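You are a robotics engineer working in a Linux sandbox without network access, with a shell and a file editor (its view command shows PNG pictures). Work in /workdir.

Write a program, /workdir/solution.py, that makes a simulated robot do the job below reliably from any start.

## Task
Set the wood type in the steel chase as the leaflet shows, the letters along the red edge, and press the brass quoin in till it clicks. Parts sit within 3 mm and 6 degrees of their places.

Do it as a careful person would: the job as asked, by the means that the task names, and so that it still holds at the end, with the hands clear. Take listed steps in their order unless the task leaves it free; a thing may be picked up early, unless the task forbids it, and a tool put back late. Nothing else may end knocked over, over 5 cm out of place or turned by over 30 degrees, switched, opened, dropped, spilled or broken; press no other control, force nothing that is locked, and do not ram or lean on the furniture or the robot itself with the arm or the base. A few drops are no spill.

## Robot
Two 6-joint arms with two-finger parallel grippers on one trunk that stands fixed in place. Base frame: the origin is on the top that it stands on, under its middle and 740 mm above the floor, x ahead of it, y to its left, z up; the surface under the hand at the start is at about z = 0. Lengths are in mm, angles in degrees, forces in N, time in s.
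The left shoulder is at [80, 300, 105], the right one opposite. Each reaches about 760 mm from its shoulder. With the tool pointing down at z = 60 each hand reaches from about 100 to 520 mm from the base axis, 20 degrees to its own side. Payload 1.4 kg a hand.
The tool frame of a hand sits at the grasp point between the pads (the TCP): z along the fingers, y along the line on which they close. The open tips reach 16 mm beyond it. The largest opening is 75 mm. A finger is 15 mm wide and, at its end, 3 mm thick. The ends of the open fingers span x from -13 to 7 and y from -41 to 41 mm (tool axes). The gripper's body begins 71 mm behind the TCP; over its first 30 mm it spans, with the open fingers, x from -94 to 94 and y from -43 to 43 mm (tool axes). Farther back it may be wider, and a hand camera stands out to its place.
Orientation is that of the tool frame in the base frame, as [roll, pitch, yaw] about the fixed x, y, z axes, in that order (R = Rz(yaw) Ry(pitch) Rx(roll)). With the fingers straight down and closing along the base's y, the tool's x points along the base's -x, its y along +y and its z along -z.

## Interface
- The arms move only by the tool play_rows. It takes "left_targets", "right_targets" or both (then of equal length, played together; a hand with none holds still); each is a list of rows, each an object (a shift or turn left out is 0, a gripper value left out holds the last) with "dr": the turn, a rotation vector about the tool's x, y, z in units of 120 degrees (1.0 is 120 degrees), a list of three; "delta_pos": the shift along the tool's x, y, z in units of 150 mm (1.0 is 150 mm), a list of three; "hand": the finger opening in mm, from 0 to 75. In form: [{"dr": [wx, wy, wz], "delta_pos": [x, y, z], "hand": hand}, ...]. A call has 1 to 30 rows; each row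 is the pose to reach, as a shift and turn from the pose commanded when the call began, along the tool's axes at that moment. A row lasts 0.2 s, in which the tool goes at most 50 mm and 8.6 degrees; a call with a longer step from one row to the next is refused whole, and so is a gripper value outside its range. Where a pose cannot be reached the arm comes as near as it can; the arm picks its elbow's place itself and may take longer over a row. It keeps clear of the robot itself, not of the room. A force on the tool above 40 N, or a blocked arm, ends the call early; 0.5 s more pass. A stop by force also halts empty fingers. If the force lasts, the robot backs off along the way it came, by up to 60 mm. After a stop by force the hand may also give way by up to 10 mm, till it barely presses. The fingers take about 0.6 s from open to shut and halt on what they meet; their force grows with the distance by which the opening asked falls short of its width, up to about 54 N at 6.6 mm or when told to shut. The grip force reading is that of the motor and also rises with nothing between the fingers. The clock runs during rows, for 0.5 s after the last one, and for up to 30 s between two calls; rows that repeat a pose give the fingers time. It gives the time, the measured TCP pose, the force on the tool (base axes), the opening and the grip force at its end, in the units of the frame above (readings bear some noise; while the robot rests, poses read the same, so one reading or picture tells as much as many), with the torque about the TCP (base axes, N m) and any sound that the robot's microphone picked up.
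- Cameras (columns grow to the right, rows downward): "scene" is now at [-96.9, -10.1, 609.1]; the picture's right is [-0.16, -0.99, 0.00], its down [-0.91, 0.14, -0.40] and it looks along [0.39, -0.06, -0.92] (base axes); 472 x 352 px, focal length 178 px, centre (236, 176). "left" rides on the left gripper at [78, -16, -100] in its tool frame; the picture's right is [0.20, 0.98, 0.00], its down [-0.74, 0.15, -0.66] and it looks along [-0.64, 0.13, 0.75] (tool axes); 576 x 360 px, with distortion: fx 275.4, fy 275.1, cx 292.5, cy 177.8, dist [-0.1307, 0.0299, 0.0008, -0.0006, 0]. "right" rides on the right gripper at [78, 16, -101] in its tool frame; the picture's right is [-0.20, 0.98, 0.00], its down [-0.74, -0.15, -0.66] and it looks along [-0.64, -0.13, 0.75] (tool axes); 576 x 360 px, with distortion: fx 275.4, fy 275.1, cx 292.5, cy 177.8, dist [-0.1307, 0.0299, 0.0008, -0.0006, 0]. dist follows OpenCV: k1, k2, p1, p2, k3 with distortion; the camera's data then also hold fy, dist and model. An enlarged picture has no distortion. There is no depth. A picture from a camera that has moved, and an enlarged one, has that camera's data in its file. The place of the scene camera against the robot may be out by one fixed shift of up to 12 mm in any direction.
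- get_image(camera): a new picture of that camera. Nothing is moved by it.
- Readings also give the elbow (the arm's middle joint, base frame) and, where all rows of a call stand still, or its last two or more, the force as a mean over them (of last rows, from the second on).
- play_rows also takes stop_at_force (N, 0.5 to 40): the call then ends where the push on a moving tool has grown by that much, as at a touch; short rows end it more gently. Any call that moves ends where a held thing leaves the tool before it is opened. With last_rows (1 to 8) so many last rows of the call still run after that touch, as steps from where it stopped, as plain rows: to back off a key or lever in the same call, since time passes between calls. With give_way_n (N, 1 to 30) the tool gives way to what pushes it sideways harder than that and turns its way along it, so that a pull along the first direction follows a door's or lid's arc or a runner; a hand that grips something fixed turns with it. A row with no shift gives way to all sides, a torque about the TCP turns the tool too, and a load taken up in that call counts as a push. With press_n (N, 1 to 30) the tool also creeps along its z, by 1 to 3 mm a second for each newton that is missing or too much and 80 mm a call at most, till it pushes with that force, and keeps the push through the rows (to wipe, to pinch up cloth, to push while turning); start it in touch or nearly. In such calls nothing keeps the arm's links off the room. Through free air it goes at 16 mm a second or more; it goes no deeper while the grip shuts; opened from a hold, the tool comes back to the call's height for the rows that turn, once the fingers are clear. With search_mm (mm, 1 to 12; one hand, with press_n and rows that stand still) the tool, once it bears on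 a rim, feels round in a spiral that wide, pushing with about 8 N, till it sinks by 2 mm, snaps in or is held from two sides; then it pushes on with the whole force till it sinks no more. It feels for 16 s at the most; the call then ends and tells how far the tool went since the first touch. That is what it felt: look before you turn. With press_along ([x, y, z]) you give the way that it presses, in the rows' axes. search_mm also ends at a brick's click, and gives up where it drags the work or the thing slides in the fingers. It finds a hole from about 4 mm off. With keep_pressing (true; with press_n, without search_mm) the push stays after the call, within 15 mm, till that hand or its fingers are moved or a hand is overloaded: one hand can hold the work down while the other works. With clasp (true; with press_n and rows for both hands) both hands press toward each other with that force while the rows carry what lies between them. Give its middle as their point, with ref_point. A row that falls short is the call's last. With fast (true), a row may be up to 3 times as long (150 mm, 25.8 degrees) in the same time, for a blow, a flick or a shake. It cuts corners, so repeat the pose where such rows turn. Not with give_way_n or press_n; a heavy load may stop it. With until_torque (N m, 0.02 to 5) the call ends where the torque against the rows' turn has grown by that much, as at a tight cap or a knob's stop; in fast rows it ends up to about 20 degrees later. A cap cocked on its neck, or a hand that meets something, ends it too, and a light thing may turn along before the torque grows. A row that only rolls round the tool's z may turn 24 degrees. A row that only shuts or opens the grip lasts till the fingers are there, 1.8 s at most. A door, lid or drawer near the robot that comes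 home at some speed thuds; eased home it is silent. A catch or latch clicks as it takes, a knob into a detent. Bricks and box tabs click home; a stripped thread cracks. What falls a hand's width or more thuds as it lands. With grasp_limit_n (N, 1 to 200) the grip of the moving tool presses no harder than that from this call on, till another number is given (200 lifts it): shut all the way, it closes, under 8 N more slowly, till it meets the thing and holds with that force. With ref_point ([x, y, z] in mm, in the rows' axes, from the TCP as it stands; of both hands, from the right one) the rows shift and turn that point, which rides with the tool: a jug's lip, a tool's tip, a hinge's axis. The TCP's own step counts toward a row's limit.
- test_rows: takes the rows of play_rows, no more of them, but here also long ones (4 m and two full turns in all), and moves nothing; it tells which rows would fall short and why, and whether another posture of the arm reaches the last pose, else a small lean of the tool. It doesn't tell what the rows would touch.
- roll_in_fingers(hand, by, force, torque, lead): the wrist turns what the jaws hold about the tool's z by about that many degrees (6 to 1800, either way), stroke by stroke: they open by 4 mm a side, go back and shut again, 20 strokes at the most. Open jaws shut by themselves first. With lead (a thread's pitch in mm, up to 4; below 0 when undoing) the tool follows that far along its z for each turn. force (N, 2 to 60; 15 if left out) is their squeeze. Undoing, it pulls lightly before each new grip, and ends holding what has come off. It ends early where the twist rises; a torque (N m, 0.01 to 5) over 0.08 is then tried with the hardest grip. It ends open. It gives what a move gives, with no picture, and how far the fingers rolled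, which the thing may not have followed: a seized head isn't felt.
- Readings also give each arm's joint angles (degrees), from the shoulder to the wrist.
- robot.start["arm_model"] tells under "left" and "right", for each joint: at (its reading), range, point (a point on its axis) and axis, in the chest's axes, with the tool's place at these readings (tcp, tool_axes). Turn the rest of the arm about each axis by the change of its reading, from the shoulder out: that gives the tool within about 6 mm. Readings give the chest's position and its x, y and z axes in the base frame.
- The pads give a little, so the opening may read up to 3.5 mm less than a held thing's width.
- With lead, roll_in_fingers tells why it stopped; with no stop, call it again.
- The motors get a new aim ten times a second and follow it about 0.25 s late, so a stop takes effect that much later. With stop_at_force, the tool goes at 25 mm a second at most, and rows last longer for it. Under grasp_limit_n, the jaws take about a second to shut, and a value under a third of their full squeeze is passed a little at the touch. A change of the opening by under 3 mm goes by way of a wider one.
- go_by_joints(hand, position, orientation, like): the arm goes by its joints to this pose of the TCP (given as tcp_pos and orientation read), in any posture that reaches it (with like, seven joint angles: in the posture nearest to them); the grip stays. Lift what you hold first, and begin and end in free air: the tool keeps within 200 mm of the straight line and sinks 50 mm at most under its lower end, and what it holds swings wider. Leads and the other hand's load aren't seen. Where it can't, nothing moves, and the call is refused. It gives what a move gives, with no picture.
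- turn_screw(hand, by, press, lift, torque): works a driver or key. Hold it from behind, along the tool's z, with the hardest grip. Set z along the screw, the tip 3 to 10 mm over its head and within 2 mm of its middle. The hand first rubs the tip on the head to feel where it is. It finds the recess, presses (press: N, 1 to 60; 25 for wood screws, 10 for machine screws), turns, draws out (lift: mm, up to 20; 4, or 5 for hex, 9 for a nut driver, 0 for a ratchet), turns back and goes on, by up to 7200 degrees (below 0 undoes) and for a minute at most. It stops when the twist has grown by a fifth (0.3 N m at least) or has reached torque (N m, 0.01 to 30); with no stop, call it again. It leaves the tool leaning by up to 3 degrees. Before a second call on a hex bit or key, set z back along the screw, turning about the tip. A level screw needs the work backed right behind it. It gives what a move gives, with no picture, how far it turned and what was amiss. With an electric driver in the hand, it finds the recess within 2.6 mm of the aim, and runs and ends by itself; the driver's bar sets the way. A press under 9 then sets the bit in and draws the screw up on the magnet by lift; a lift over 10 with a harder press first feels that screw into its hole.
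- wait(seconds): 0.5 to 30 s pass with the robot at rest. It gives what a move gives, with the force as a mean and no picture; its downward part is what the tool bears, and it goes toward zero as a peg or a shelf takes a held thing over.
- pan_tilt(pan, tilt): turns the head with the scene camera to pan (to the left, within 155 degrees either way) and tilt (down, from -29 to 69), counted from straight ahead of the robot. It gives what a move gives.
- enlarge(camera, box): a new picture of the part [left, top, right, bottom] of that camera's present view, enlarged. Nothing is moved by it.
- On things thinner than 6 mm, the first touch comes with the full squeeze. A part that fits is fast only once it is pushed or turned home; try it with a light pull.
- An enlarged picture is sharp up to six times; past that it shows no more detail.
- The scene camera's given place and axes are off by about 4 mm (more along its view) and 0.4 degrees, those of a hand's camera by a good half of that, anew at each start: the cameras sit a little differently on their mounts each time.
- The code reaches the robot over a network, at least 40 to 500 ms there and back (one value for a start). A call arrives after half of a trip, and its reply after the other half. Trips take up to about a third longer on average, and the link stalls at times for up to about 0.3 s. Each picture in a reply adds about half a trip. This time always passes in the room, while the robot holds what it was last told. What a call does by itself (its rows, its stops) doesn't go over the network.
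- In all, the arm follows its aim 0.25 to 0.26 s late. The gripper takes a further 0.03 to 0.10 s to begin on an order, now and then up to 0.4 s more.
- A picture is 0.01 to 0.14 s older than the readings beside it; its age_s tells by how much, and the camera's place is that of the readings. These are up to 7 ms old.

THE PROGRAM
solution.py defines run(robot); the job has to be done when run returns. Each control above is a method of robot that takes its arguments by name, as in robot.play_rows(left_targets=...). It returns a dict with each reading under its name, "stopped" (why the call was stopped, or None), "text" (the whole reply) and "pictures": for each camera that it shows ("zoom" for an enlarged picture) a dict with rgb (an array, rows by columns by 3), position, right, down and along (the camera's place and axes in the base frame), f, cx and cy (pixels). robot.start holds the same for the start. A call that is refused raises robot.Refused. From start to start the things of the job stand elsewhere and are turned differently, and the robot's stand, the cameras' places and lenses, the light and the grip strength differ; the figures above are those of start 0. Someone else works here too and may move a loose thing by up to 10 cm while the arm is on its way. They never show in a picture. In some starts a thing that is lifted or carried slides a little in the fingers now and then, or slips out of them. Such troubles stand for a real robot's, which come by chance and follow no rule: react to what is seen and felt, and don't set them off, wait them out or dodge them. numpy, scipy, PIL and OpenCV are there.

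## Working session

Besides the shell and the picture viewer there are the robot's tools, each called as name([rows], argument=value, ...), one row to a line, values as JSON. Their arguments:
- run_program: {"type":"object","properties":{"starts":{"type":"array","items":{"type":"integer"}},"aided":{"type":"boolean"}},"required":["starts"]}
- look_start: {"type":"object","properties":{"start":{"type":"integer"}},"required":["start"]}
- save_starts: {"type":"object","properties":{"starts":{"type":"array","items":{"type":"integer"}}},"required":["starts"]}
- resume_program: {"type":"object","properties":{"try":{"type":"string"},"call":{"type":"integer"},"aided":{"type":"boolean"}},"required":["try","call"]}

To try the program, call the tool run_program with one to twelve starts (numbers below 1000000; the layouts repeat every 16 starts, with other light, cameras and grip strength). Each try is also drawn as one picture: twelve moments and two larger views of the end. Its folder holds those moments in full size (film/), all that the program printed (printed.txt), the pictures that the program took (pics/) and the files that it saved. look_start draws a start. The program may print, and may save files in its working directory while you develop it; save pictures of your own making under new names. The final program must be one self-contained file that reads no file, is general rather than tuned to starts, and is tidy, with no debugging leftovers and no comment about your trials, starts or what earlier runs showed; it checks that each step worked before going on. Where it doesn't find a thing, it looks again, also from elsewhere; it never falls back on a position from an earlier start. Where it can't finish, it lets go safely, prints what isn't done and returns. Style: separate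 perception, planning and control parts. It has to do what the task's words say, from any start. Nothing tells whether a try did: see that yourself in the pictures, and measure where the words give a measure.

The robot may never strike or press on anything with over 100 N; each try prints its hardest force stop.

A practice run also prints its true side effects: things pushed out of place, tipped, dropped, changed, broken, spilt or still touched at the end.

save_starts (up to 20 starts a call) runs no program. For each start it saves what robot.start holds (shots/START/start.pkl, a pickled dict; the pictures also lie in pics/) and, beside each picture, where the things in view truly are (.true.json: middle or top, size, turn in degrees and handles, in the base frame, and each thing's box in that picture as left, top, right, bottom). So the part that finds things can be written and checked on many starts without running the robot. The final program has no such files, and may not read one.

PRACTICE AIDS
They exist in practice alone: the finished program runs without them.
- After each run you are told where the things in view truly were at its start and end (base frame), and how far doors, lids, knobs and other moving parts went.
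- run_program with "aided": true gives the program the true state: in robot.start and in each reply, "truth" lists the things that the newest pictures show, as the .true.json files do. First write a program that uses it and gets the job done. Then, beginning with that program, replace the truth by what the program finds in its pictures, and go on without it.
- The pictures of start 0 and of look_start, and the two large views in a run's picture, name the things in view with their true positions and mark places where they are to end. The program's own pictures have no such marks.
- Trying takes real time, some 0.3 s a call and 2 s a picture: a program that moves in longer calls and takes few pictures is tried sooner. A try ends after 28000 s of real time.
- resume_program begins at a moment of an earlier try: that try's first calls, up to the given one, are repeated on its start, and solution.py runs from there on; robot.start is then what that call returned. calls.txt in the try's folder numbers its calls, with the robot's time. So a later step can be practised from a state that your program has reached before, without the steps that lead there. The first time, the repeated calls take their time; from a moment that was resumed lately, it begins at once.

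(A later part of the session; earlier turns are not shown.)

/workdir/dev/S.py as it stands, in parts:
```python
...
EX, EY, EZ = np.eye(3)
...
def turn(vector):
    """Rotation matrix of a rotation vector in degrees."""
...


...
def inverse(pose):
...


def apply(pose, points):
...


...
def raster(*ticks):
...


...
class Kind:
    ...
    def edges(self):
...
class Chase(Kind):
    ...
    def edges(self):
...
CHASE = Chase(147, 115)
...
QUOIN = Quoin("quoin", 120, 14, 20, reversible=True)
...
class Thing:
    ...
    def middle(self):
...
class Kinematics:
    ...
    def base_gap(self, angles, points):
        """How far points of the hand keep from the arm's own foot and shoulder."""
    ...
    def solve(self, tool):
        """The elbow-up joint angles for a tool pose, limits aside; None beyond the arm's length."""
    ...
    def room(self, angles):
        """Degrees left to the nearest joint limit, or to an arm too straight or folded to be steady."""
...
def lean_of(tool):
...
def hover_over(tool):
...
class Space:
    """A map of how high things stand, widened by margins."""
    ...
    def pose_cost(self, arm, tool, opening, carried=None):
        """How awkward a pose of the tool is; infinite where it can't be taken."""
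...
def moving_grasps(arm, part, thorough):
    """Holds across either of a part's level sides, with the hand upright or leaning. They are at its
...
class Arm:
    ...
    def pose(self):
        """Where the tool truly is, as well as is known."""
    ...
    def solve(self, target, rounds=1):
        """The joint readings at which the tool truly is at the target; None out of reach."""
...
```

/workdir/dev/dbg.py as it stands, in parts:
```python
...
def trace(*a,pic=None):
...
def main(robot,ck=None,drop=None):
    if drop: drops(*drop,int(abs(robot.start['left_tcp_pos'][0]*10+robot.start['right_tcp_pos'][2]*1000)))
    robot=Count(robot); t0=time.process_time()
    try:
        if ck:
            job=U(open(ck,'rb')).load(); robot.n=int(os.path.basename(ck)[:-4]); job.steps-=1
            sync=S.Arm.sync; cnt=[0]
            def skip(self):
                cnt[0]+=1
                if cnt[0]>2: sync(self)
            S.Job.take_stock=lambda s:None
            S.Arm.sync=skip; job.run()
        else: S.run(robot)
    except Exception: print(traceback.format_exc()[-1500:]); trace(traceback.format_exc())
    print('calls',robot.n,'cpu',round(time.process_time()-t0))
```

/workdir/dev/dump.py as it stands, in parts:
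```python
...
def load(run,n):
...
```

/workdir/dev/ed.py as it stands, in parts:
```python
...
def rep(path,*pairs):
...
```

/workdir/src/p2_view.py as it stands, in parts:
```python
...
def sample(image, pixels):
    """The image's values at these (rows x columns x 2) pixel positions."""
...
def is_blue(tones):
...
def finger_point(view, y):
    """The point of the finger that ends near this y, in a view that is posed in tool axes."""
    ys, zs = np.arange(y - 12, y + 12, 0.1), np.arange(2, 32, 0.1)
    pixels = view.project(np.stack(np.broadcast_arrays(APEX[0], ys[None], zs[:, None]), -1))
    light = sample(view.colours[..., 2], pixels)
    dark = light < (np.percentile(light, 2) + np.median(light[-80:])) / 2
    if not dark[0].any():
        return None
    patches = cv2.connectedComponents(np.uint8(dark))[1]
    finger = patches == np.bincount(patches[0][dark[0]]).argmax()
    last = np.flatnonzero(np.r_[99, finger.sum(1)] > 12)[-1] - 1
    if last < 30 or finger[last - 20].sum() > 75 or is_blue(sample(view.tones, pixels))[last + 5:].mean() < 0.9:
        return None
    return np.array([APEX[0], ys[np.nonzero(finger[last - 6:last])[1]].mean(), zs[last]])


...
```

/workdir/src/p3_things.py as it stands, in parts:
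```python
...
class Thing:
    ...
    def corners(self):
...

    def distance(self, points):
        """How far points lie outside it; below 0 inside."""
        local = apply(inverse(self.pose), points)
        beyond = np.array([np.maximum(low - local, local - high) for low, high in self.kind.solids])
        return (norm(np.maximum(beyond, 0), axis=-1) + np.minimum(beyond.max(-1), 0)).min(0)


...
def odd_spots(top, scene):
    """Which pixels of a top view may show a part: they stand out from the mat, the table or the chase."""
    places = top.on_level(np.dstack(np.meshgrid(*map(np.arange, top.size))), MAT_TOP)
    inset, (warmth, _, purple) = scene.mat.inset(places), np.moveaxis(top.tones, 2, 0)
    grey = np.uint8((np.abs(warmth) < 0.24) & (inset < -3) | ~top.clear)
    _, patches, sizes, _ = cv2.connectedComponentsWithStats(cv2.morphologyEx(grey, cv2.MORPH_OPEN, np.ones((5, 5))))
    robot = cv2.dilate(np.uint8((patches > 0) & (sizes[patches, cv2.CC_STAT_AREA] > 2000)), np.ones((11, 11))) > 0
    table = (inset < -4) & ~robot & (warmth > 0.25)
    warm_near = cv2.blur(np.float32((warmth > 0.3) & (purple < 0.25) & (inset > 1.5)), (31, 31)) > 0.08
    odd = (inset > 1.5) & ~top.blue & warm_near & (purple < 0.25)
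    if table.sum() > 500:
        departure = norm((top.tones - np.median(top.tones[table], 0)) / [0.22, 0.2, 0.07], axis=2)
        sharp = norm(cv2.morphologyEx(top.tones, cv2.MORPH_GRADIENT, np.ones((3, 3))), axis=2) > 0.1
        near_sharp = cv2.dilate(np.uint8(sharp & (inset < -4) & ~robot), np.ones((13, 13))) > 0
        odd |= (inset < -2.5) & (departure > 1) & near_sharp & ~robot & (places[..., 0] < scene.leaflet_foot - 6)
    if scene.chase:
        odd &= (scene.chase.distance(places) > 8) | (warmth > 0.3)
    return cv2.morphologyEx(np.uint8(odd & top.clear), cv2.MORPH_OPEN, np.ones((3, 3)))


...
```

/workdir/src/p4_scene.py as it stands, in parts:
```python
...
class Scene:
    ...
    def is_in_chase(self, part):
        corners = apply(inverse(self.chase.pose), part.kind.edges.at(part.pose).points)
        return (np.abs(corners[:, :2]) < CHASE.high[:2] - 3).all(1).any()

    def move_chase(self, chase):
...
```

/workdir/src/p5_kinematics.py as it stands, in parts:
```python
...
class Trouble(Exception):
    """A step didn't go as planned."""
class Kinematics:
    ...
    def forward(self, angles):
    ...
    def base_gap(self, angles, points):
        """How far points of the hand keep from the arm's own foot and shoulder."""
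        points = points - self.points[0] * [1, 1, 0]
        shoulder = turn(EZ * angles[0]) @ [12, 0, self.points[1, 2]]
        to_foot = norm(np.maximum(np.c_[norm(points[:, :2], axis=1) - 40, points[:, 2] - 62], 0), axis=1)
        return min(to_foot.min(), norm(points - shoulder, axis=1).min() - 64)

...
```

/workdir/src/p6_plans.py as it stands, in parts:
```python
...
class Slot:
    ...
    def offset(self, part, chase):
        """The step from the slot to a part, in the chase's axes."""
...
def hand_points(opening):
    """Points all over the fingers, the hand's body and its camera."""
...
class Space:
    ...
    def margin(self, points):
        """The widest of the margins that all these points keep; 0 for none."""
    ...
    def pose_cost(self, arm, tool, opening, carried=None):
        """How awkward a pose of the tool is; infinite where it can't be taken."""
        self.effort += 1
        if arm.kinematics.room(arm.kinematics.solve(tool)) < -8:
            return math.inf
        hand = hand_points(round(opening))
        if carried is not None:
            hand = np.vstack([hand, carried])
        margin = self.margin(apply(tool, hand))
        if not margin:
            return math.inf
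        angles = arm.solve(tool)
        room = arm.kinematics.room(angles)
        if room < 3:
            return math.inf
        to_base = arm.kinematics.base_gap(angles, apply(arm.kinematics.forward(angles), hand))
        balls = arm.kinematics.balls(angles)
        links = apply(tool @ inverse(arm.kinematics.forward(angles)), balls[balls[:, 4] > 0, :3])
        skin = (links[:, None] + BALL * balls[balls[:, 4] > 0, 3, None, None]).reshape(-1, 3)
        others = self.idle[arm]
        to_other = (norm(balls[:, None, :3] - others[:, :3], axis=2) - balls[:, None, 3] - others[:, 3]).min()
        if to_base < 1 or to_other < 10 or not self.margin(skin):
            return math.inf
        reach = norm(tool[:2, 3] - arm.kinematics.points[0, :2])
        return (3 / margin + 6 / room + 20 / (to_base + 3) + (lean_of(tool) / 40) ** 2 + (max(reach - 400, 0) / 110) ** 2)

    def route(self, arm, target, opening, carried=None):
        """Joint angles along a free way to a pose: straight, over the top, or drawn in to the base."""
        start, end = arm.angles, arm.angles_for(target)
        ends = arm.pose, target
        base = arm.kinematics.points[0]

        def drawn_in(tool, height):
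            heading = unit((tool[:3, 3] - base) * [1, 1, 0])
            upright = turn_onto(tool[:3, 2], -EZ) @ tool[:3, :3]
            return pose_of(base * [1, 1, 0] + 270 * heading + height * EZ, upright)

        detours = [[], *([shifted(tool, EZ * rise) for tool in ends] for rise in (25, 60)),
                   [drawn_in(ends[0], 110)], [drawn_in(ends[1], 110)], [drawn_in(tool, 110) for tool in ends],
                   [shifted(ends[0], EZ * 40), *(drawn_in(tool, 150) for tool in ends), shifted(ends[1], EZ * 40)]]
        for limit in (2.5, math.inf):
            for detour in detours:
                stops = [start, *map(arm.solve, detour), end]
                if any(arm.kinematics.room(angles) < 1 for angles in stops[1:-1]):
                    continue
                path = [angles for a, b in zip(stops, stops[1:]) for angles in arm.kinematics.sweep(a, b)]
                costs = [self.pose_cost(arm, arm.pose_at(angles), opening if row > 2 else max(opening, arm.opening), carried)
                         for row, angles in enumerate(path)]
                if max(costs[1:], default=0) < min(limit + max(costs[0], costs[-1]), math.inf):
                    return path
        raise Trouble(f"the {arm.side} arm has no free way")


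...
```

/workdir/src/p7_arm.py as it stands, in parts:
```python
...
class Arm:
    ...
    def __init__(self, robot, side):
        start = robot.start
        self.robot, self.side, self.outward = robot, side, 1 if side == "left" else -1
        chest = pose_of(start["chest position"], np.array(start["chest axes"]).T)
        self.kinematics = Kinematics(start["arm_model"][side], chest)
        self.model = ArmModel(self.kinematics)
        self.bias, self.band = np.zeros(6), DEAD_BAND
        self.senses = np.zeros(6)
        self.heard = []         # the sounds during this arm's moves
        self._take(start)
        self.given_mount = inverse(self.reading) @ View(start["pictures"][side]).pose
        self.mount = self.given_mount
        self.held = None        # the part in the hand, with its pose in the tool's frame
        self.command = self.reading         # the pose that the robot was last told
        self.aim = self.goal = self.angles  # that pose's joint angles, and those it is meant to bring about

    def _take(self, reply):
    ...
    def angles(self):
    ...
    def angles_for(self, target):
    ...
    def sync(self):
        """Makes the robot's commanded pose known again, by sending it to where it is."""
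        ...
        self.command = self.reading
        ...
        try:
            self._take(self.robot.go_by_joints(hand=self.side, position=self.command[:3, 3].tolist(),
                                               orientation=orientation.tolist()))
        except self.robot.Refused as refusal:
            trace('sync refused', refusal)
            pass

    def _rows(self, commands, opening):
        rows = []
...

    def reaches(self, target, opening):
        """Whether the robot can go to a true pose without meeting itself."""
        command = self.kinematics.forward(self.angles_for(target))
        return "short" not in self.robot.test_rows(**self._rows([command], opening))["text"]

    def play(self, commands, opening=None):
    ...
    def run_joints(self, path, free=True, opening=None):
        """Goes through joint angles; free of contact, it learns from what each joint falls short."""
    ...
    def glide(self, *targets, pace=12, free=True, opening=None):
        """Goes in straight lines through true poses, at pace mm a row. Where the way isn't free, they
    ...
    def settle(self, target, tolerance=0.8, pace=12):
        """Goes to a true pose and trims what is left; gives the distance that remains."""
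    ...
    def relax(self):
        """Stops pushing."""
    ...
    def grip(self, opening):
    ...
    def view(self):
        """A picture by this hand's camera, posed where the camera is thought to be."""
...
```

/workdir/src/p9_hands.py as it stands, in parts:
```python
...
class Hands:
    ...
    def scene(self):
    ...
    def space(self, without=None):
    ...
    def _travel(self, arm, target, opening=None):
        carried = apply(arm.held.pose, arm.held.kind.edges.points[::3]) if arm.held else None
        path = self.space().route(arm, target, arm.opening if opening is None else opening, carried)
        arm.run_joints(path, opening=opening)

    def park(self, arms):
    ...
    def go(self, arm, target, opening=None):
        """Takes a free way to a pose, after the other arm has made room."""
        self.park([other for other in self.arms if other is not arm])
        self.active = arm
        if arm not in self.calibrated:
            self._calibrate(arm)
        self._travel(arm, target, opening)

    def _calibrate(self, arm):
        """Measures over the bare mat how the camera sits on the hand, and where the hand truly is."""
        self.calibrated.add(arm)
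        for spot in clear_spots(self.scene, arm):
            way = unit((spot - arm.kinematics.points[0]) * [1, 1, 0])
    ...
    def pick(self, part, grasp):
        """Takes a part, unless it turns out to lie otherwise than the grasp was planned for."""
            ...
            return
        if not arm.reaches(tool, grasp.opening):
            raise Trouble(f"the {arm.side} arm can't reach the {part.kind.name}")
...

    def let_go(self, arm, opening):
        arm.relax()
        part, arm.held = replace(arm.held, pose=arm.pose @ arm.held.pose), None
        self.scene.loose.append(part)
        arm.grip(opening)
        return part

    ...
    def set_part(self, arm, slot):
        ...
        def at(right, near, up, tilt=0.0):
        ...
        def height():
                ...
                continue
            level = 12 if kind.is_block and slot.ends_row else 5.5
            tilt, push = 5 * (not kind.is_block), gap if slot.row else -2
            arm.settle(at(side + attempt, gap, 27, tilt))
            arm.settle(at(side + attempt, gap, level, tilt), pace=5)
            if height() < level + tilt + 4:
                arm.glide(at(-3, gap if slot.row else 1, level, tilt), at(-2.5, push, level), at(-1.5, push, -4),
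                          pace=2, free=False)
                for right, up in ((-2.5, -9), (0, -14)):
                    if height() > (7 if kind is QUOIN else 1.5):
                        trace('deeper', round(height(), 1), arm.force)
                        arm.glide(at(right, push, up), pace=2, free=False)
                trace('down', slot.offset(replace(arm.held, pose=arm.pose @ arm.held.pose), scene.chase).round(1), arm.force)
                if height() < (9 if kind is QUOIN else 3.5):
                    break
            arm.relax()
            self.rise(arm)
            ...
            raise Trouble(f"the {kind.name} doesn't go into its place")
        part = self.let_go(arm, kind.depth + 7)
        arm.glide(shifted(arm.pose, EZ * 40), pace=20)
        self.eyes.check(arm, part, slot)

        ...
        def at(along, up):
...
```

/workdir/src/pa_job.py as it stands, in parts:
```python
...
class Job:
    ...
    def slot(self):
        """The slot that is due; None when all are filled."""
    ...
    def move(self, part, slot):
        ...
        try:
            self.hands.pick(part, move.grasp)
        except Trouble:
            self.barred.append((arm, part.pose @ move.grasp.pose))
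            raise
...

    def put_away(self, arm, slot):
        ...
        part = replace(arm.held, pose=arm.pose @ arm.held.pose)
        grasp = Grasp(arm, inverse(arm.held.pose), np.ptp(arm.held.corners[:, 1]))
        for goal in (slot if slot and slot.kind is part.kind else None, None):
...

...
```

View /workdir/pics/a.png

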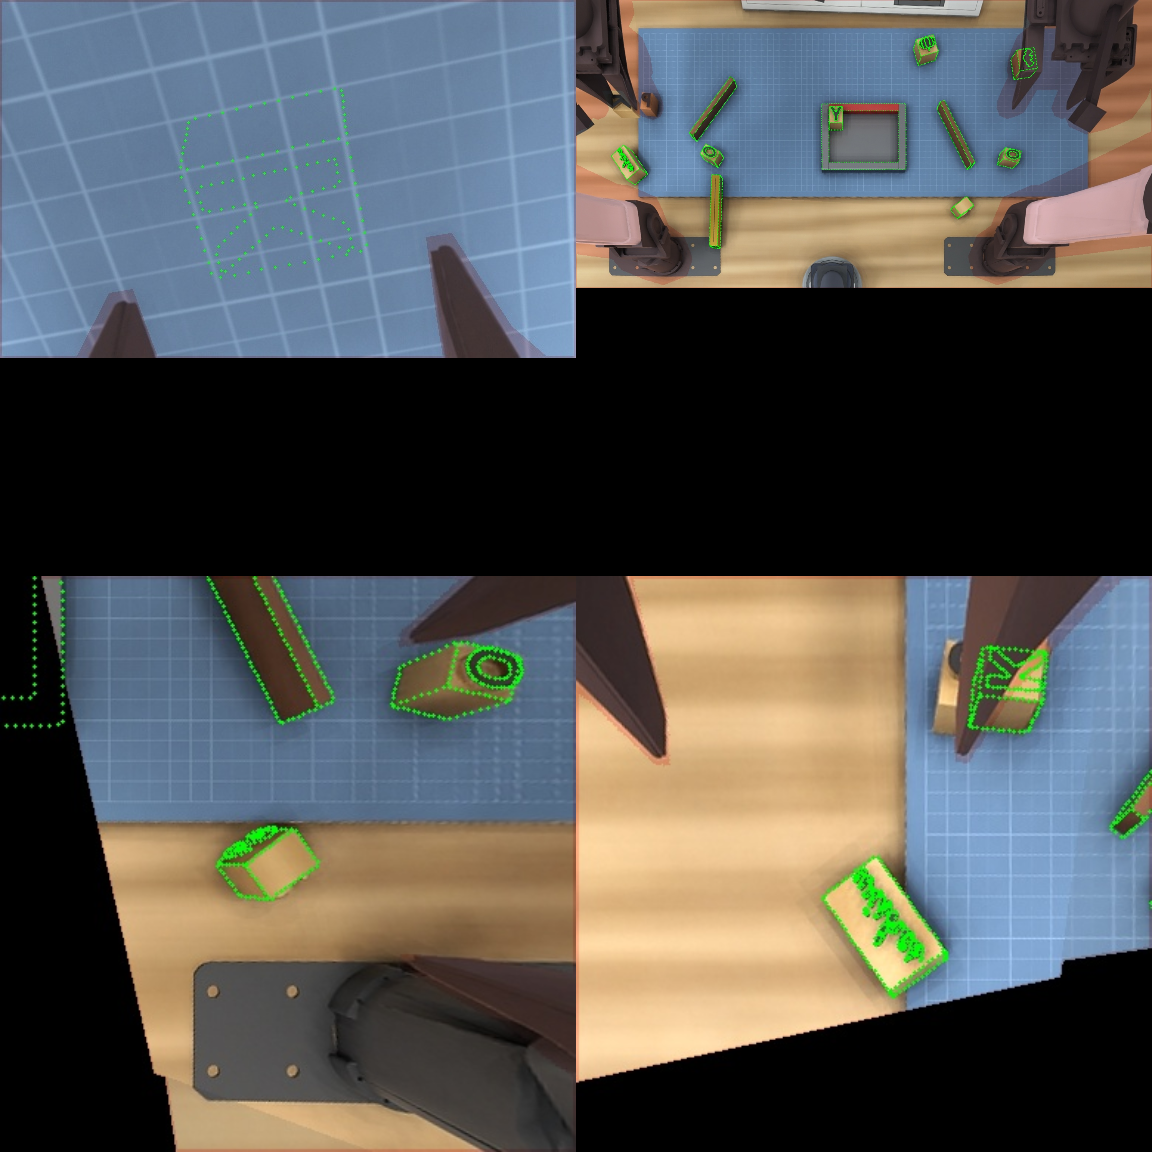

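```bash
cd /workdir/dev && python3 - <<'E'
from ed import *
rep('p2_view.py',("    if last < 30 or finger[last - 20].sum() > 75 or is_blue(sample(view.tones, pixels))[last + 5:].mean() < 0.9:\n",
"    beyond = is_blue(sample(view.tones, pixels))[last + 5:]\n    if last < 30 or finger[last - 20].sum() > 75 or not beyond.size or beyond.mean() < 0.9:\n"))
rep('p3_things.py',("        odd &= (scene.chase.distance(places) > 8) | (warmth > 0.3)","        odd &= ~scene.chase.covers(places, 8) | (warmth > 0.3)"),
('''    def distance(self, points):
        """How far points lie outside it; below 0 inside."""
''','''    def covers(self, points, margin):
        """Which points lie over its footprint, widened by a margin."""
        return (np.abs(apply(inverse(self.pose), points)[..., :2]) < self.kind.high[:2] + margin).all(-1)

    def distance(self, points):
        """How far points lie outside it; below 0 inside."""
'''))
rep('p4_scene.py',('''        corners = apply(inverse(self.chase.pose), part.kind.edges.at(part.pose).points)
        return (np.abs(corners[:, :2]) < CHASE.high[:2] - 3).all(1).any()
''','''        return self.chase.covers(apply(part.pose, part.kind.edges.points), -3).any()
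'''))
rep('p5_kinematics.py',('''        """How far points of the hand keep from the arm's own foot and shoulder."""
        points = points - self.points[0] * [1, 1, 0]
        shoulder = turn(EZ * angles[0]) @ [12, 0, self.points[1, 2]]
        to_foot = norm(np.maximum(np.c_[norm(points[:, :2], axis=1) - 40, points[:, 2] - 62], 0), axis=1)
''','''        """How far points of the hand keep from the arm's own shoulder, and from the box about its foot."""
        points = points - self.points[0] * [1, 1, 0]
        shoulder = turn(self.axes[0] * angles[0]) @ [12, 0, self.points[1, 2]]
        to_foot = norm(np.maximum(np.abs(points) - [40, 103, 66], 0), axis=1)
'''))
rep('p6_plans.py',("apply(arm.kinematics.forward(angles), hand))","apply(arm.kinematics.forward(angles), hand_points(75)))"),
('''    def route(self, arm, target, opening, carried=None):
        """Joint angles along a free way to a pose: straight, over the top, or drawn in to the base."""''',
'''    def routes(self, arm, target, opening, carried=None):
        """Joint angles along each free way to a pose: straight, over the top, or drawn in to the base."""'''),
('''                    return path
        raise Trouble(f"the {arm.side} arm has no free way")
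''','''                    yield path
'''))
rep('p7_arm.py',('''    def reaches(self, target, opening):
        """Whether the robot can go to a true pose without meeting itself."""
        command = self.kinematics.forward(self.angles_for(target))
        return "short" not in self.robot.test_rows(**self._rows([command], opening))["text"]
''','''    def can_follow(self, path):
        """Whether the robot can go through these joint angles without meeting itself."""
        commands = [self.kinematics.forward(angles + self.bias) for angles in path[::-1][::len(path) // 30 + 1][::-1]]
        try:
            return "short" not in self.robot.test_rows(**self._rows(commands, None))["text"]
        except self.robot.Refused:
            return False
'''),
('''        try:
            self._take(self.robot.go_by_joints(hand=self.side, position=self.command[:3, 3].tolist(),
                                               orientation=orientation.tolist()))
        except self.robot.Refused as refusal:
            trace('sync refused', refusal)
            pass
''','''        self.is_synced = False
        with suppress(self.robot.Refused):
            self._take(self.robot.go_by_joints(hand=self.side, position=self.command[:3, 3].tolist(),
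                                               orientation=orientation.tolist()))
            self.is_synced = True
        trace('sync', self.is_synced)
'''),
('''        self.command = self.reading         # the pose that the robot was last told
''','''        self.command = self.reading         # the pose that the robot was last told
        self.is_synced = False              # whether that is known exactly
'''))
rep('p9_hands.py',('''        path = self.space().route(arm, target, arm.opening if opening is None else opening, carried)
        arm.run_joints(path, opening=opening)
''','''        routes = self.space().routes(arm, target, arm.opening if opening is None else opening, carried)
        path = next(filter(arm.can_follow, routes), None)
        if path is None:
            raise Trouble(f"the {arm.side} arm has no free way")
        arm.run_joints(path, opening=opening)
        if not arm.is_synced:
            arm.sync()
'''),
('''        self.park([other for other in self.arms if other is not arm])
        self.active = arm
        if arm not in self.calibrated:
            self._calibrate(arm)
        self._travel(arm, target, opening)

    def _calibrate(self, arm):
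        """Measures over the bare mat how the camera sits on the hand, and where the hand truly is."""
        self.calibrated.add(arm)
''','''        self.take_turn(arm)
        self._travel(arm, target, opening)

    def take_turn(self, arm):
        """Has the other arm make room, and calibrates this one before its first work."""
        self.park([other for other in self.arms if other is not arm])
        self.active = arm
        if arm not in self.calibrated:
            self._calibrate(arm)

    def _calibrate(self, arm):
        """Measures over the bare mat how the camera sits on the hand, and where the hand truly is."""
        self.calibrated.add(arm)
'''),
("        if not arm.reaches(tool, grasp.opening):","        if not arm.can_follow([arm.angles_for(tool)]):"),
('''        arm.relax()
        part, arm.held = replace(arm.held, pose=arm.pose @ arm.held.pose), None
        self.scene.loose.append(part)
        arm.grip(opening)
''','''        arm.relax()
        part, arm.held = replace(arm.held, pose=arm.pose @ arm.held.pose), None
        self.scene.loose.append(part)
        arm.grip(max(opening, arm.opening + 6))
'''),
('''            level = 12 if kind.is_block and slot.ends_row else 5.5
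            tilt, push = 5 * (not kind.is_block), gap if slot.row else -2
            arm.settle(at(side + attempt, gap, 27, tilt))
            arm.settle(at(side + attempt, gap, level, tilt), pace=5)
            if height() < level + tilt + 4:
                arm.glide(at(-3, gap if slot.row else 1, level, tilt), at(-2.5, push, level), at(-1.5, push, -4),
                          pace=2, free=False)
                for right, up in ((-2.5, -9), (0, -14)):
                    if height() > (7 if kind is QUOIN else 1.5):
                        trace('deeper', round(height(), 1), arm.force)
                        arm.glide(at(right, push, up), pace=2, free=False)
                trace('down', slot.offset(replace(arm.held, pose=arm.pose @ arm.held.pose), scene.chase).round(1), arm.force)
                if height() < (9 if kind is QUOIN else 3.5):
                    break
''','''            level, tilt = 12 if kind.is_block and slot.ends_row else 4.5, 5 * (not kind.is_block)
            arm.settle(at(side + attempt, gap, 27, tilt))
            arm.settle(at(side + attempt, gap, level, tilt), pace=5)
            if height() < level + tilt + 4:
                arm.glide(at(-3, gap, level, tilt), at(-2.5, gap, level), at(-1.5, gap, -4), pace=2, free=False)
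                for right, up in ((-2.5, -9), (0, -14)):
                    if height() > (7 if kind is QUOIN else 1.5):
                        trace('deeper', round(height(), 1), arm.force)
                        arm.glide(at(right, gap, up), pace=2, free=False)
                trace('down', slot.offset(replace(arm.held, pose=arm.pose @ arm.held.pose), scene.chase).round(1), arm.force)
                if height() < (9 if kind is QUOIN else 3.5):
                    break
'''),
('''        part = self.let_go(arm, kind.depth + 7)
''','''        if not slot.row:
            arm.glide(at(-1.5, gap, -1), at(-1.5, -2, -1), pace=2, free=False)
            trace('to edge', slot.offset(replace(arm.held, pose=arm.pose @ arm.held.pose), scene.chase).round(1), arm.force)
        part = self.let_go(arm, kind.depth + 7)
'''))
rep('pa_job.py',("np.ptp(arm.held.corners[:, 1]))","np.ptp(arm.held.corners[:, 1]), opening=75)"),
('''        try:
            self.hands.pick(part, move.grasp)
''','''        if arm not in self.hands.calibrated:
            self.hands.take_turn(arm)       # what it learns there may call for another plan
            return
        try:
            self.hands.pick(part, move.grasp)
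'''))
E
sed -i "s/print('calls',robot.n,'cpu',round(time.process_time()-t0))/import resource; print('calls',robot.n,'cpu',round(time.process_time()-t0),'MB',resource.getrusage(0).ru_maxrss\/\/1024)/" dbg.py
python3 build.py; python3 - <<'E'
import pickle,numpy as np
s=pickle.load(open('/workdir/shots/0/start.pkl','rb')); print(s['arm_model']['left']['axis'][0],s['arm_model']['left']['range'])
E
(timeout 500 python3 t32.py plain 0 6 13 7 > /tmp/a.txt 2>&1 & timeout 500 python3 t32.py plain 9 11 12 15 5 > /tmp/b.txt 2>&1; wait; cat /tmp/a.txt /tmp/b.txt)
grep -h -E "^\S+ down" ../runs/02[01]*/trace.txt | cut -c1-80 | head -40
```

```text
[0.0, 0.0, -1.0] [[-148.0, 173.0], [-88.0, 118.0], [0.0, 0.0], [2.0, 175.0], [-88.0, 88.0], [2.0, 178.0], [-118.0, 118.0]]
0 9s Y:R0(6)R0(2) K:L0(7)R0(2) O:R29(11)R0(2) O:R0(6)R0(2) P:L30(10)R0(2) S:R20(7)R0(2) strip:L20(7)R0(2) bat:R0(2) word:L0(7)R0(2) pumpkin:R0(7)R0(2) strip:R0(2) quoin:R0(2)
6 5s K:L0(6)R0(2) O:R0(7)R0(2) P:R0(6)R0(2) S:R0(2) strip:R0(3) bat:R0(6)R0(2) word:L9(6)R0(2) pumpkin:R35(10)R0(2) strip:R0(2) quoin:L20(9)R0(3)
13 8s Y:L0(6)L0(2) K:L0(7)L0(2) O:R0(3) O:L0(2) P:R20(7)R0(2) S:R0(6)R0(2) strip:FAIL[ 31. 152.   9.] bat:L0(7)L0(2) word:L20(7)L0(2) pumpkin:R0(4) strip:R0(2) quoin:L0(2)
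7 6s Y:R0(7)L0(2) K:L0(6)L0(2) O:L0(2) O:L0(2) S:FAIL[  68. -162.   10.] strip:L20(7)L0(2) bat:L0(7)L0(2) word:L0(2) pumpkin:L0(2) strip:R0(7)L0(2) quoin:L0(2)
9 4s K:L0(2) O:R0(6) O:L0(7)R0(2) P:L0(7)R0(2) S:R29(20)sL38(11)R0(3) strip:L0(3) bat:R0(2) word:L10(4) pumpkin:R0(2) strip:R0(2) quoin:L16(9)L0(2)
11 10s Y:R0(6)R0(2) K:R0(2) O:R20(8)R0(2) O:R0(2) P:L0(6)R0(2) strip:L0(6)R0(2) bat:L20(7)R0(2) word:L0(6)R0(2) pumpkin:R0(2) strip:R0(2) quoin:L0(9)R0(2)
12 10s Y:R0(7)R0(2) K:R0(7)R0(2) O:L20(7)R0(2) O:R0(3) P:L0(6)R0(2) S:R0(2) strip:L20(8)R0(2) bat:R0(7)R0(2) word:L0(7)R0(2) pumpkin:R0(6)R0(2) strip:R0(2) quoin:R20(8)R0(2)
15 3s Y:R0(3) K:R13(8)R0(2) O:L0(2) O:L0(2) P:L0(3) S:R20(7)R0(2) strip:L0(2) bat:R0(2) word:L29(9)L0(2) pumpkin:R0(3) strip:R0(2) quoin:L0(2)
5 3s Y:R0(4) K:L0(7)L0(2) O:R0(2) O:L0(4) P:L14(5) S:R0(6)R0(2) strip:L0(2) bat:R0(2) word:L0(7)L0(2) pumpkin:R0(3) strip:R0(3) quoin:L0(2)
[87] down [-0.3  0.6 -1.3 -0.3 -0.4 -0.1] [-0.1  1.   5.9] 
[131] down [-1.7  0.6 -0.9 -0.  -0.1 -0. ] [0.3 1.1 4.4] 
[174] down [-0.9  1.5 -0.2 -0.2 -0.3  0. ] [0.4 1.4 4.8] 
[329] down [-1.6 -1.4 -1.2 -0.2 -0.2  0. ] [-0.4  0.5  5.1] 
[352] down [-0.9  0.6  0.3 -0.2 -0.3 -0.1] [-0.1  0.7  7.9] 
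[375] down [-0.2  0.6 -0.2 -0.2 -0.4  0.2] [-0.3  0.4  5.2] 
[422] down [ -0.7 -11.9  -0.6  -0.   -0.7   0.1] [0.6 0.6 6.9] 
[463] down [ -1.  -11.   -0.5  -0.2  -0.2   0. ] [0.  0.3 4.5] 
[518] down [-2.  -9.7 -0.1 -0.3 -0.1  0.3] [0.  1.  6.4] 
[550] down [-1.7 -9.2 -0.3  0.   0.   0.3] [0.1 0.  6.3] 
[582] down [-3.4 -9.  -0.3  0.3 -0.3  0.5] [-0.2  0.2  5.6] 
[626] down [-0.8 -0.   4.   0.1 -0.7  0. ] [0.5 2.6 8.7] 
[160] down [-2.2 -0.2 -1.3 -0.2  0.1  0.4] [0.3 0.5 4.2] 
[186] down [ 2.   0.   0.7 -0.3 -0.7 -0.1] [-0.4  0.9  6. ] 
[205] down [-1.3 -0.8 -0.9 -0.2 -0.   0. ] [-1.9  0.9  4.8] 
[230] down [-1.1 -0.3 -0.9 -0.5 -0.3  0.1] [-1.2 -0.2  4.1] 
[249] down [-0.2 -0.3 -1.5 -0.5 -0.7  0.3] [-1.1 -0.4  4.3] 
[414] down [-1.2  0.1 -0.8 -0.4 -0.1 -0.2] [-0.1  1.4  5.7] 
[444] down [ -0.1 -11.6  -0.3   0.   -0.4   0.3] [-0.7  0.   4.5] 
[479] down [-1.8 -9.4 -0.   0.  -0.   0.2] [-0.4  0.6  5.7] 
[535] down [-1.2 -9.8 -0.7 -0.4 -0.2  0.1] [0.4 1.3 5.8] 
[565] down [-2.  -9.7  0.1 -0.1 -0.1  0. ] [-0.6  0.3  5.1] 
[65] down [ 0.2  0.5 -0.3  0.  -0.1 -0.2] [1.1 3.  3.9] 
[99] down [-0.4 -0.1 -0.1  0.1 -0.3 -0.3] [ 0.4 -0.4  4.1] 
[142] down [ 0.7  0.2  0.9  0.  -0.5  0.4] [0.1 0.7 4.6] 
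[164] down [-0.2  0.3  0.5  0.1 -0.1 -0.1] [ 0.4 -1.8  4.8] 
[207] down [-0.6  0.9  0.4 -0.2 -0.2  0.3] [ 0.4 -1.7  5.1] 
[236] down [-0.8  0.  -1.  -0.1 -0.2 -0.3] [-0.8  0.6  4.4] 
[263] down [ 0.5 -8.5  0.7  0.4 -1.   0.1] [ 0.4 -0.5  3.7] 
[317] down [-0.1 -8.2 -0.2 -0.  -0.2  0.1] [ 0.3 -1.4  5.5] 
[374] down [-0.3 -9.1  0.2 -0.2 -0.4 -0.1] [-0.1  0.8  6. ] 
[433] down [ -0.3 -10.3   0.1   0.1  -0.2  -0. ] [0.1 0.4 5.9] 
[489] down [ 1.4 -7.8  0.2  0.5 -0.5 -0.1] [ 1.  -1.4  5.5] 
[520] down [ 1.2  0.1  3.7  0.2 -1.2  0.1] [0.  0.4 3.9] 
[77] down [-1.2  1.  -0.9  0.1 -0.4  0.1] [-0.3  1.1  4.4] 
[120] down [ 0.5 -0.1 -1.1 -0.3 -0.3  0.2] [-0.2 -0.7  4.2] 
[140] down [ 0.2  0.2 -0.2 -0.3 -0.2 -0.2] [-0.2 -1.2  4.7] 
[164] down [-0.6  0.7 -1.1  0.1 -0.1  0.1] [-0.5  0.1  3.2] 
[186] down [-0.8  0.8 -0.4 -0.  -0.5  0.1] [ 0.5 -0.8  4.8] 
[80] down [ 0.5 -0.2  1.  -0.4 -0.6  0.2] [0.6 1.4 2.8] 
```

```bash
cd /workdir/dev && cat > t31.py <<'E'
from t24 import *
def boxgap(P,lo,hi):
    d=np.maximum(lo-P,P-hi); g=(norm(np.maximum(d,0),axis=1)+np.minimum(d.max(1),0)); return g.min().round(1),g.argmin()
for s,kind,xm in ((7,S,100),(13,STRIP,60)):
  sc,A,PP=load(s)
  p=[p for p in sc.loose if p.kind is kind and p.middle[0]<xm][0]
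  print(p.pose[:3].tolist(), [ (t.kind.name,t.middle) for t in sc.things if norm(t.middle-p.middle)<170])
  sp=Space(sc,PP[1],p)
  for arm in A:
    for g in moving_grasps(arm,p,True):
        if g.cost>1.6 and kind is S or (kind is STRIP and g.pose[2,3]>24.5+0 and 0): continue
        tool=p.pose@g.pose; op=g.width+6
        ang=arm.solve(tool); room=arm.kinematics.room(ang)
        if ang is None: continue
        hand=hand_points(round(op)); m=sp.margin(apply(tool,hand))
        b=arm.kinematics.points[0]*[1,1,0]
        def gaps(T):
            an=arm.solve(T); P=apply(T,hand_points(75))-b; gp,i=boxgap(P,np.array([-40,-103,-66]),np.array([40,103,66]))
            return gp,hand_points(75)[i],round(arm.kinematics.base_gap(an,P+b),1)
        if room>3 and m and gaps(tool)[0]>-12: print(arm.side,round(lean_of(tool)),tool[:3,3],tool[:3,2],tool[:3,0],'room',round(room),'m',m,gaps(tool),gaps(hover_over(tool))[::2],round(sp.pose_cost(arm,tool,op),1), round(sp.pose_cost(arm,hover_over(tool),op),1))
E
python3 t31.py
```

```text
[[-0.1564344650402308, 0.9876883405951378, 0.0, 68.0], [-0.9876883405951378, -0.1564344650402308, 0.0, -162.0], [0.0, 0.0, 0.9999999999999999, 0.0]] [('S', array([  68., -162.,   10.])), ('strip', array([ 226., -169.,   15.]))]
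left 0 [  68. -162.   27.] [ 0.  0. -1.] [ 1.  -0.2  0. ] room 18 m 12 (np.float64(288.6), array([-62. , -61.5, -46. ]), np.float64(288.6)) (np.float64(293.1), np.float64(293.1)) inf inf
left 0 [  68.  -162.    31.6] [ 0.  0. -1.] [ 1.  -0.2  0. ] room 17 m 12 (np.float64(288.7), array([-62. , -61.5, -46. ]), np.float64(288.7)) (np.float64(294.0), np.float64(294.0)) inf inf
left 20 [  74.2 -163.    27.2] [-0.3  0.1 -0.9] [ 0.9 -0.1 -0.3] room 8 m 12 (np.float64(293.6), array([-62. , -61.5, -46. ]), np.float64(293.6)) (np.float64(301.8), np.float64(301.8)) inf inf
left 20 [  74.2 -163.    31.8] [-0.3  0.1 -0.9] [ 0.9 -0.1 -0.3] room 7 m 12 (np.float64(294.0), array([-62. , -61.5, -46. ]), np.float64(294.0)) (np.float64(302.8), np.float64(302.8)) inf inf
left 20 [  61.8 -161.    27.2] [ 0.3 -0.1 -0.9] [ 0.9 -0.1  0.3] room 21 m 12 (np.float64(286.1), array([-62. , -61.5, -60. ]), np.float64(286.1)) (np.float64(287.1), np.float64(287.1)) inf inf
left 20 [  61.8 -161.    31.8] [ 0.3 -0.1 -0.9] [ 0.9 -0.1  0.3] room 20 m 12 (np.float64(286.1), array([-62. , -61.5, -60. ]), np.float64(286.1)) (np.float64(287.6), np.float64(287.6)) inf inf
left 38 [  56.1 -160.1   25.4] [ 0.6 -0.1 -0.8] [ 0.8 -0.1  0.6] room 20 m 12 (np.float64(285.5), array([-62. , -61.5, -60. ]), np.float64(285.5)) (np.float64(285.5), np.float64(285.5)) inf inf
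left 38 [  56.1 -160.1   30. ] [ 0.6 -0.1 -0.8] [ 0.8 -0.1  0.6] room 20 m 12 (np.float64(285.5), array([-62. , -61.5, -60. ]), np.float64(285.5)) (np.float64(285.5), np.float64(285.5)) inf inf
left 29 [  58.9 -160.6   26.6] [ 0.5 -0.1 -0.9] [ 0.9 -0.1  0.5] room 21 m 12 (np.float64(285.7), array([-62. , -61.5, -60. ]), np.float64(285.7)) (np.float64(285.8), np.float64(285.8)) inf inf
left 29 [  58.9 -160.6   31.2] [ 0.5 -0.1 -0.9] [ 0.9 -0.1  0.5] room 21 m 12 (np.float64(285.7), array([-62. , -61.5, -60. ]), np.float64(285.7)) (np.float64(286.1), np.float64(286.1)) inf inf
left 45 [  54.  -159.8   28.7] [ 0.7 -0.1 -0.7] [ 0.7 -0.1  0.7] room 18 m 2 (np.float64(285.5), array([-62. , -61.5, -60. ]), np.float64(285.5)) (np.float64(285.5), np.float64(285.5)) inf inf
left 0 [  68. -162.   27.] [ 0.  0. -1.] [-1.   0.2  0. ] room 14 m 12 (np.float64(297.2), array([  6.8,  61.5, -46. ]), np.float64(297.2)) (np.float64(301.6), np.float64(301.6)) inf inf
left 0 [  68.  -162.    31.6] [ 0.  0. -1.] [-1.   0.2  0. ] room 13 m 12 (np.float64(297.3), array([  6.8,  61.5, -46. ]), np.float64(297.3)) (np.float64(302.4), np.float64(302.4)) inf inf
left 20 [  61.8 -161.    27.2] [ 0.3 -0.1 -0.9] [-0.9  0.1 -0.3] room 20 m 12 (np.float64(293.4), array([  6.8,  61.5, -60. ]), np.float64(293.4)) (np.float64(296.1), np.float64(296.1)) inf inf
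left 20 [  61.8 -161.    31.8] [ 0.3 -0.1 -0.9] [-0.9  0.1 -0.3] room 19 m 12 (np.float64(293.6), array([  6.8,  61.5, -60. ]), np.float64(293.6)) (np.float64(296.8), np.float64(296.8)) inf inf
left 38 [  56.1 -160.1   25.4] [ 0.6 -0.1 -0.8] [-0.8  0.1 -0.6] room 20 m 12 (np.float64(289.7), array([  6.8,  61.5, -60. ]), np.float64(289.7)) (np.float64(290.6), np.float64(290.6)) inf inf
left 38 [  56.1 -160.1   30. ] [ 0.6 -0.1 -0.8] [-0.8  0.1 -0.6] room 19 m 12 (np.float64(289.7), array([  6.8,  61.5, -60. ]), np.float64(289.7)) (np.float64(291.1), np.float64(291.1)) inf inf
left 29 [  58.9 -160.6   26.6] [ 0.5 -0.1 -0.9] [-0.9  0.1 -0.5] room 20 m 12 (np.float64(291.4), array([  6.8,  61.5, -60. ]), np.float64(291.4)) (np.float64(293.3), np.float64(293.3)) inf inf
left 29 [  58.9 -160.6   31.2] [ 0.5 -0.1 -0.9] [-0.9  0.1 -0.5] room 19 m 12 (np.float64(291.6), array([  6.8,  61.5, -60. ]), np.float64(291.6)) (np.float64(293.9), np.float64(293.9)) inf inf
left 45 [  54.  -159.8   24.1] [ 0.7 -0.1 -0.7] [-0.7  0.1 -0.7] room 19 m 12 (np.float64(288.6), array([  6.8,  61.5, -60. ]), np.float64(288.6)) (np.float64(288.7), np.float64(288.7)) inf inf
left 45 [  54.  -159.8   28.7] [ 0.7 -0.1 -0.7] [-0.7  0.1 -0.7] room 18 m 12 (np.float64(288.6), array([  6.8,  61.5, -60. ]), np.float64(288.6)) (np.float64(289.2), np.float64(289.2)) inf inf
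left 20 [  69.  -155.8   27.2] [-0.1 -0.3 -0.9] [ 0.1  0.9 -0.3] room 45 m 12 (np.float64(232.6), array([  88.,  -22., -112.]), np.float64(232.6)) (np.float64(236.1), np.float64(236.1)) inf inf
left 20 [  69.  -155.8   31.8] [-0.1 -0.3 -0.9] [ 0.1  0.9 -0.3] room 44 m 12 (np.float64(233.4), array([  88.,  -22., -112.]), np.float64(233.4)) (np.float64(237.7), np.float64(237.7)) inf inf
left 38 [  69.9 -150.1   30. ] [-0.1 -0.6 -0.8] [ 0.1  0.8 -0.6] room 61 m 2 (np.float64(207.0), array([  88.,  -22., -112.]), np.float64(207.0)) (np.float64(197.1), np.float64(197.1)) inf inf
left 29 [  69.4 -152.9   26.6] [-0.1 -0.5 -0.9] [ 0.1  0.9 -0.5] room 60 m 2 (np.float64(217.3), array([  88.,  -22., -112.]), np.float64(217.3)) (np.float64(214.0), np.float64(214.0)) inf inf
left 29 [  69.4 -152.9   31.2] [-0.1 -0.5 -0.9] [ 0.1  0.9 -0.5] room 59 m 12 (np.float64(217.7), array([  88.,  -22., -112.]), np.float64(217.7)) (np.float64(215.3), np.float64(215.3)) inf inf
right 38 [  56.1 -160.1   30. ] [ 0.6 -0.1 -0.8] [ 0.8 -0.1  0.6] room 22 m 12 (np.float64(-11.5), array([  0.9,  54. , -28. ]), np.float64(0.0)) (np.float64(-3.5), np.float64(0.0)) inf inf
right 45 [  54.  -159.8   28.7] [ 0.7 -0.1 -0.7] [ 0.7 -0.1  0.7] room 19 m 2 (np.float64(-10.9), array([  6.8,  54. , -28. ]), np.float64(0.0)) (np.float64(-3.0), np.float64(0.0)) inf inf
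right 0 [  68. -162.   27.] [ 0.  0. -1.] [-0.2 -1.   0. ] room 29 m 12 (np.float64(22.9), array([  6.8, -37.5,  16. ]), np.float64(-22.8)) (np.float64(22.9), np.float64(6.5)) inf 2.6
right 0 [  68.  -162.    31.6] [ 0.  0. -1.] [-0.2 -1.   0. ] room 30 m 12 (np.float64(22.9), array([  6.8, -37.5,  16. ]), np.float64(-21.0)) (np.float64(22.9), np.float64(10.4)) inf 2.0
right 20 [  67.  -168.2   27.2] [ 0.1  0.3 -0.9] [-0.1 -0.9 -0.3] room 17 m 12 (np.float64(2.5), array([  6.8, -37.5, -46. ]), np.float64(-53.7)) (np.float64(9.7), np.float64(-39.6)) inf inf
right 20 [  67.  -168.2   31.8] [ 0.1  0.3 -0.9] [-0.1 -0.9 -0.3] room 18 m 12 (np.float64(4.4), array([  6.8, -37.5, -37. ]), np.float64(-53.9)) (np.float64(11.2), np.float64(-35.4)) inf inf
right 29 [  66.6 -171.1   26.6] [ 0.1  0.5 -0.9] [-0.1 -0.9 -0.5] room 11 m 12 (np.float64(-1.6), array([ 88., -22., -92.]), np.float64(-47.1)) (np.float64(3.4), np.float64(-50.2)) inf inf
right 29 [  66.6 -171.1   31.2] [ 0.1  0.5 -0.9] [-0.1 -0.9 -0.5] room 12 m 12 (np.float64(-0.0), array([  6.8, -37.5, -37. ]), np.float64(-49.6)) (np.float64(5.5), np.float64(-47.2)) inf inf
[[-0.06975647374412533, -0.9975640502598242, 0.0, 31.0], [0.9975640502598242, -0.06975647374412533, 0.0, 152.0], [0.0, 0.0, 1.0, 0.0]] [('Y', array([125.,  36.,  10.])), ('strip', array([ 31., 152.,   9.]))]
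left 0 [ 30.3 162.   26. ] [ 0.  0. -1.] [-0.1  1.   0. ] room 29 m 12 (np.float64(24.3), array([  6.8,  57.7, -37. ]), np.float64(-22.9)) (np.float64(25.4), np.float64(5.9)) inf inf
left 0 [ 28.6 186.9  26. ] [ 0.  0. -1.] [-0.1  1.   0. ] room 25 m 2 (np.float64(-0.6), array([  6.8,  57.7, -37. ]), np.float64(-41.5)) (np.float64(0.5), np.float64(-3.1)) inf inf
left 0 [ 30.3 162.   29.6] [ 0.  0. -1.] [-0.1  1.   0. ] room 30 m 12 (np.float64(24.3), array([  6.8,  57.7, -37. ]), np.float64(-21.6)) (np.float64(25.4), np.float64(9.0)) inf inf
left 0 [ 28.6 186.9  29.6] [ 0.  0. -1.] [-0.1  1.   0. ] room 26 m 12 (np.float64(-0.4), array([  6.8,  54. , -28. ]), np.float64(-39.3)) (np.float64(0.5), np.float64(0.3)) inf inf
left 20 [ 29.9 168.2  26.2] [ 0.  -0.3 -0.9] [-0.1  0.9 -0.3] room 17 m 12 (np.float64(2.8), array([  6.8,  61.5, -46. ]), np.float64(-49.7)) (np.float64(11.6), np.float64(-38.6)) inf inf
left 20 [ 33.  123.3  26.2] [ 0.  -0.3 -0.9] [-0.1  0.9 -0.3] room 22 m 12 (np.float64(16.6), array([ 88.,   0., -92.]), np.float64(-19.6)) (np.float64(53.5), np.float64(-15.6)) inf inf
left 20 [ 29.9 168.2  29.8] [ 0.  -0.3 -0.9] [-0.1  0.9 -0.3] room 18 m 12 (np.float64(5.4), array([  6.8,  61.5, -46. ]), np.float64(-50.2)) (np.float64(12.8), np.float64(-35.5)) inf inf
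left 20 [ 33.  123.3  29.8] [ 0.  -0.3 -0.9] [-0.1  0.9 -0.3] room 23 m 12 (np.float64(20.2), array([ 88.,   0., -92.]), np.float64(-19.7)) (np.float64(54.7), np.float64(-13.9)) inf inf
left 20 [ 29.  180.7  26.2] [-0.   0.3 -0.9] [-0.1  0.9  0.3] room 23 m 2 (np.float64(1.8), array([ 6.8, 40.8, 16. ]), np.float64(1.8)) (np.float64(9.4), np.float64(9.4)) inf inf
left 20 [ 29.  180.7  29.8] [-0.   0.3 -0.9] [-0.1  0.9  0.3] room 22 m 2 (np.float64(1.8), array([ 6.8, 40.8, 16. ]), np.float64(1.8)) (np.float64(9.4), np.float64(9.4)) inf inf
left 29 [ 29.7 171.1  25.6] [ 0.  -0.5 -0.9] [-0.1  0.9 -0.5] room 12 m 12 (np.float64(-3.5), array([  6.8,  37.5, -46. ]), np.float64(-45.7)) (np.float64(4.6), np.float64(-49.4)) inf inf
left 29 [ 32.8 126.2  25.6] [ 0.  -0.5 -0.9] [-0.1  0.9 -0.5] room 15 m 12 (np.float64(-2.6), array([ 88.,   0., -92.]), np.float64(-24.0)) (np.float64(39.5), np.float64(-35.0)) inf inf
left 29 [ 29.7 171.1  29.2] [ 0.  -0.5 -0.9] [-0.1  0.9 -0.5] room 13 m 12 (np.float64(-1.9), array([  6.8,  57.7, -37. ]), np.float64(-47.7)) (np.float64(6.4), np.float64(-47.4)) inf inf
left 29 [ 32.8 126.2  29.2] [ 0.  -0.5 -0.9] [-0.1  0.9 -0.5] room 16 m 12 (np.float64(1.0), array([ 88.,   0., -92.]), np.float64(-26.0)) (np.float64(43.1), np.float64(-32.9)) inf inf
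right 0 [ 31.7 142.   26. ] [ 0.  0. -1.] [ 0.1 -1.   0. ] room 10 m 12 (np.float64(255.0), array([ 88.,  22., -92.]), np.float64(255.0)) (np.float64(267.8), np.float64(267.8)) inf inf
right 0 [ 31.7 142.   29.6] [ 0.  0. -1.] [ 0.1 -1.   0. ] room 9 m 12 (np.float64(255.8), array([ 88.,  22., -92.]), np.float64(255.8)) (np.float64(269.1), np.float64(269.1)) inf inf
right 20 [ 29.  180.7  26.2] [-0.   0.3 -0.9] [ 0.1 -0.9 -0.3] room 41 m 6 (np.float64(257.8), array([  88.,   22., -112.]), np.float64(257.8)) (np.float64(260.0), np.float64(260.0)) inf inf
right 20 [ 29.  180.7  29.8] [-0.   0.3 -0.9] [ 0.1 -0.9 -0.3] room 40 m 12 (np.float64(258.3), array([  88.,   22., -112.]), np.float64(258.3)) (np.float64(261.1), np.float64(261.1)) inf inf
right 29 [ 29.2 177.8  25.6] [-0.   0.5 -0.9] [ 0.1 -0.9 -0.5] room 58 m 2 (np.float64(242.7), array([  88.,   22., -112.]), np.float64(242.7)) (np.float64(238.2), np.float64(238.2)) inf inf
right 29 [ 29.2 177.8  29.2] [-0.   0.5 -0.9] [ 0.1 -0.9 -0.5] room 58 m 6 (np.float64(242.9), array([  88.,   22., -112.]), np.float64(242.9)) (np.float64(239.1), np.float64(239.1)) inf inf
```

```bash
cd /workdir/dev && cat > t36.py <<'E'
from t34 import *
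from scipy.optimize import least_squares
def boxgap(P,lo,hi):
    d=np.maximum(lo-P,P-hi); return (norm(np.maximum(d,0),axis=1)+np.minimum(d.max(1),0)).min()
def sh(K,a,P): return norm(P-K.points[0]*[1,1,0]-turn(K.axes[0]*a[0])@[12,0,105],axis=1).min()-64
B=[];F=[]
for K,A,n,t in D:
    if n==0: continue
    a=A[-1] if n is None else (A[n]+A[n-1])/2; T=K.forward(a); g=sh(K,a,apply(T,hand_points(40)))
    if abs(T[1,3])<110: continue
    if n is not None: B.append((K,a,g,T))
    F+= [(K,x,K.forward(x)) for x in (A[-1:] if n is None else A[n-1:n])]
print(len(B),len(F))
def hand(p):
    pts=[raster(np.linspace(-100,-4,5),(-44,0,44),[-70]),raster((40,88),(-22,22),[-92])]
    for z in np.arange(16,-61,-6.):
        pts.append(raster(np.linspace(max(-62,-5.5-(16-z)*p[1]),6.8,3),np.array([-1,1])*(41+(16-z)*p[0]),[z]))
    return np.vstack(pts)
for shape in ((0,1),(0,0.3),(0.1,1),(0.3,1),(-0.1,1),(-0.3,1)):
    hp=hand(shape)
    def gap(T,p): return boxgap(apply(T,hp),np.array([20,-405,-50]),np.array([p[0],p[1],p[2]]))-p[3]
    S_=[(g,T) for K,a,g,T in B if g>14 and abs(a[5])>35]
    def res(p): return np.array([gap(T,p) for g,T in S_]+[min(gap(T,p),0) for K,a,T in F[::3]])
    r=least_squares(res,[100,-195,60,3],loss='soft_l1',f_scale=2,diff_step=0.02); p=r.x
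    print(shape,p,round(r.cost),len(S_),np.percentile([gap(T,p) for g,T in S_],[0,5,25,50,75,95,100]),np.percentile([gap(T,p) for K,a,T in F],[0,1,5]))
E
python3 t36.py
```

```text
650 744
(0, 1) [ 116.9 -171.3   81.5  -19.9] 356 48 [-8.  -7.1 -1.9  1.2  5.2 14.  18. ] [-7.7 -5.   0.6]
(0, 0.3) [ 118.1 -172.7   79.7  -19.3] 391 48 [-8.7 -7.1 -2.9  1.2  5.6 13.3 20.5] [-9.5 -4.7  0.4]
(0.1, 1) [ 112.2 -181.3   69.5  -13.1] 291 48 [-8.8 -7.1 -1.8  0.6  3.1 10.5 19.7] [-9.8 -3.7  1.3]
(0.3, 1) [ 104.5 -192.5   64.    -7. ] 160 48 [-5.6 -4.9 -1.8  0.2  1.9  4.2 22. ] [-5.  -2.   1.4]
(-0.1, 1) [ 114.5 -173.3   79.1  -17.4] 406 48 [-8.4 -7.5 -2.4  0.9  6.  15.  19.1] [-7.8 -5.4  0.7]
(-0.3, 1) [ 109.1 -179.9   73.4  -11.4] 499 48 [-7.8 -7.5 -2.5  1.5  7.2 16.5 25.1] [-9.6 -5.3 -0.3]
```

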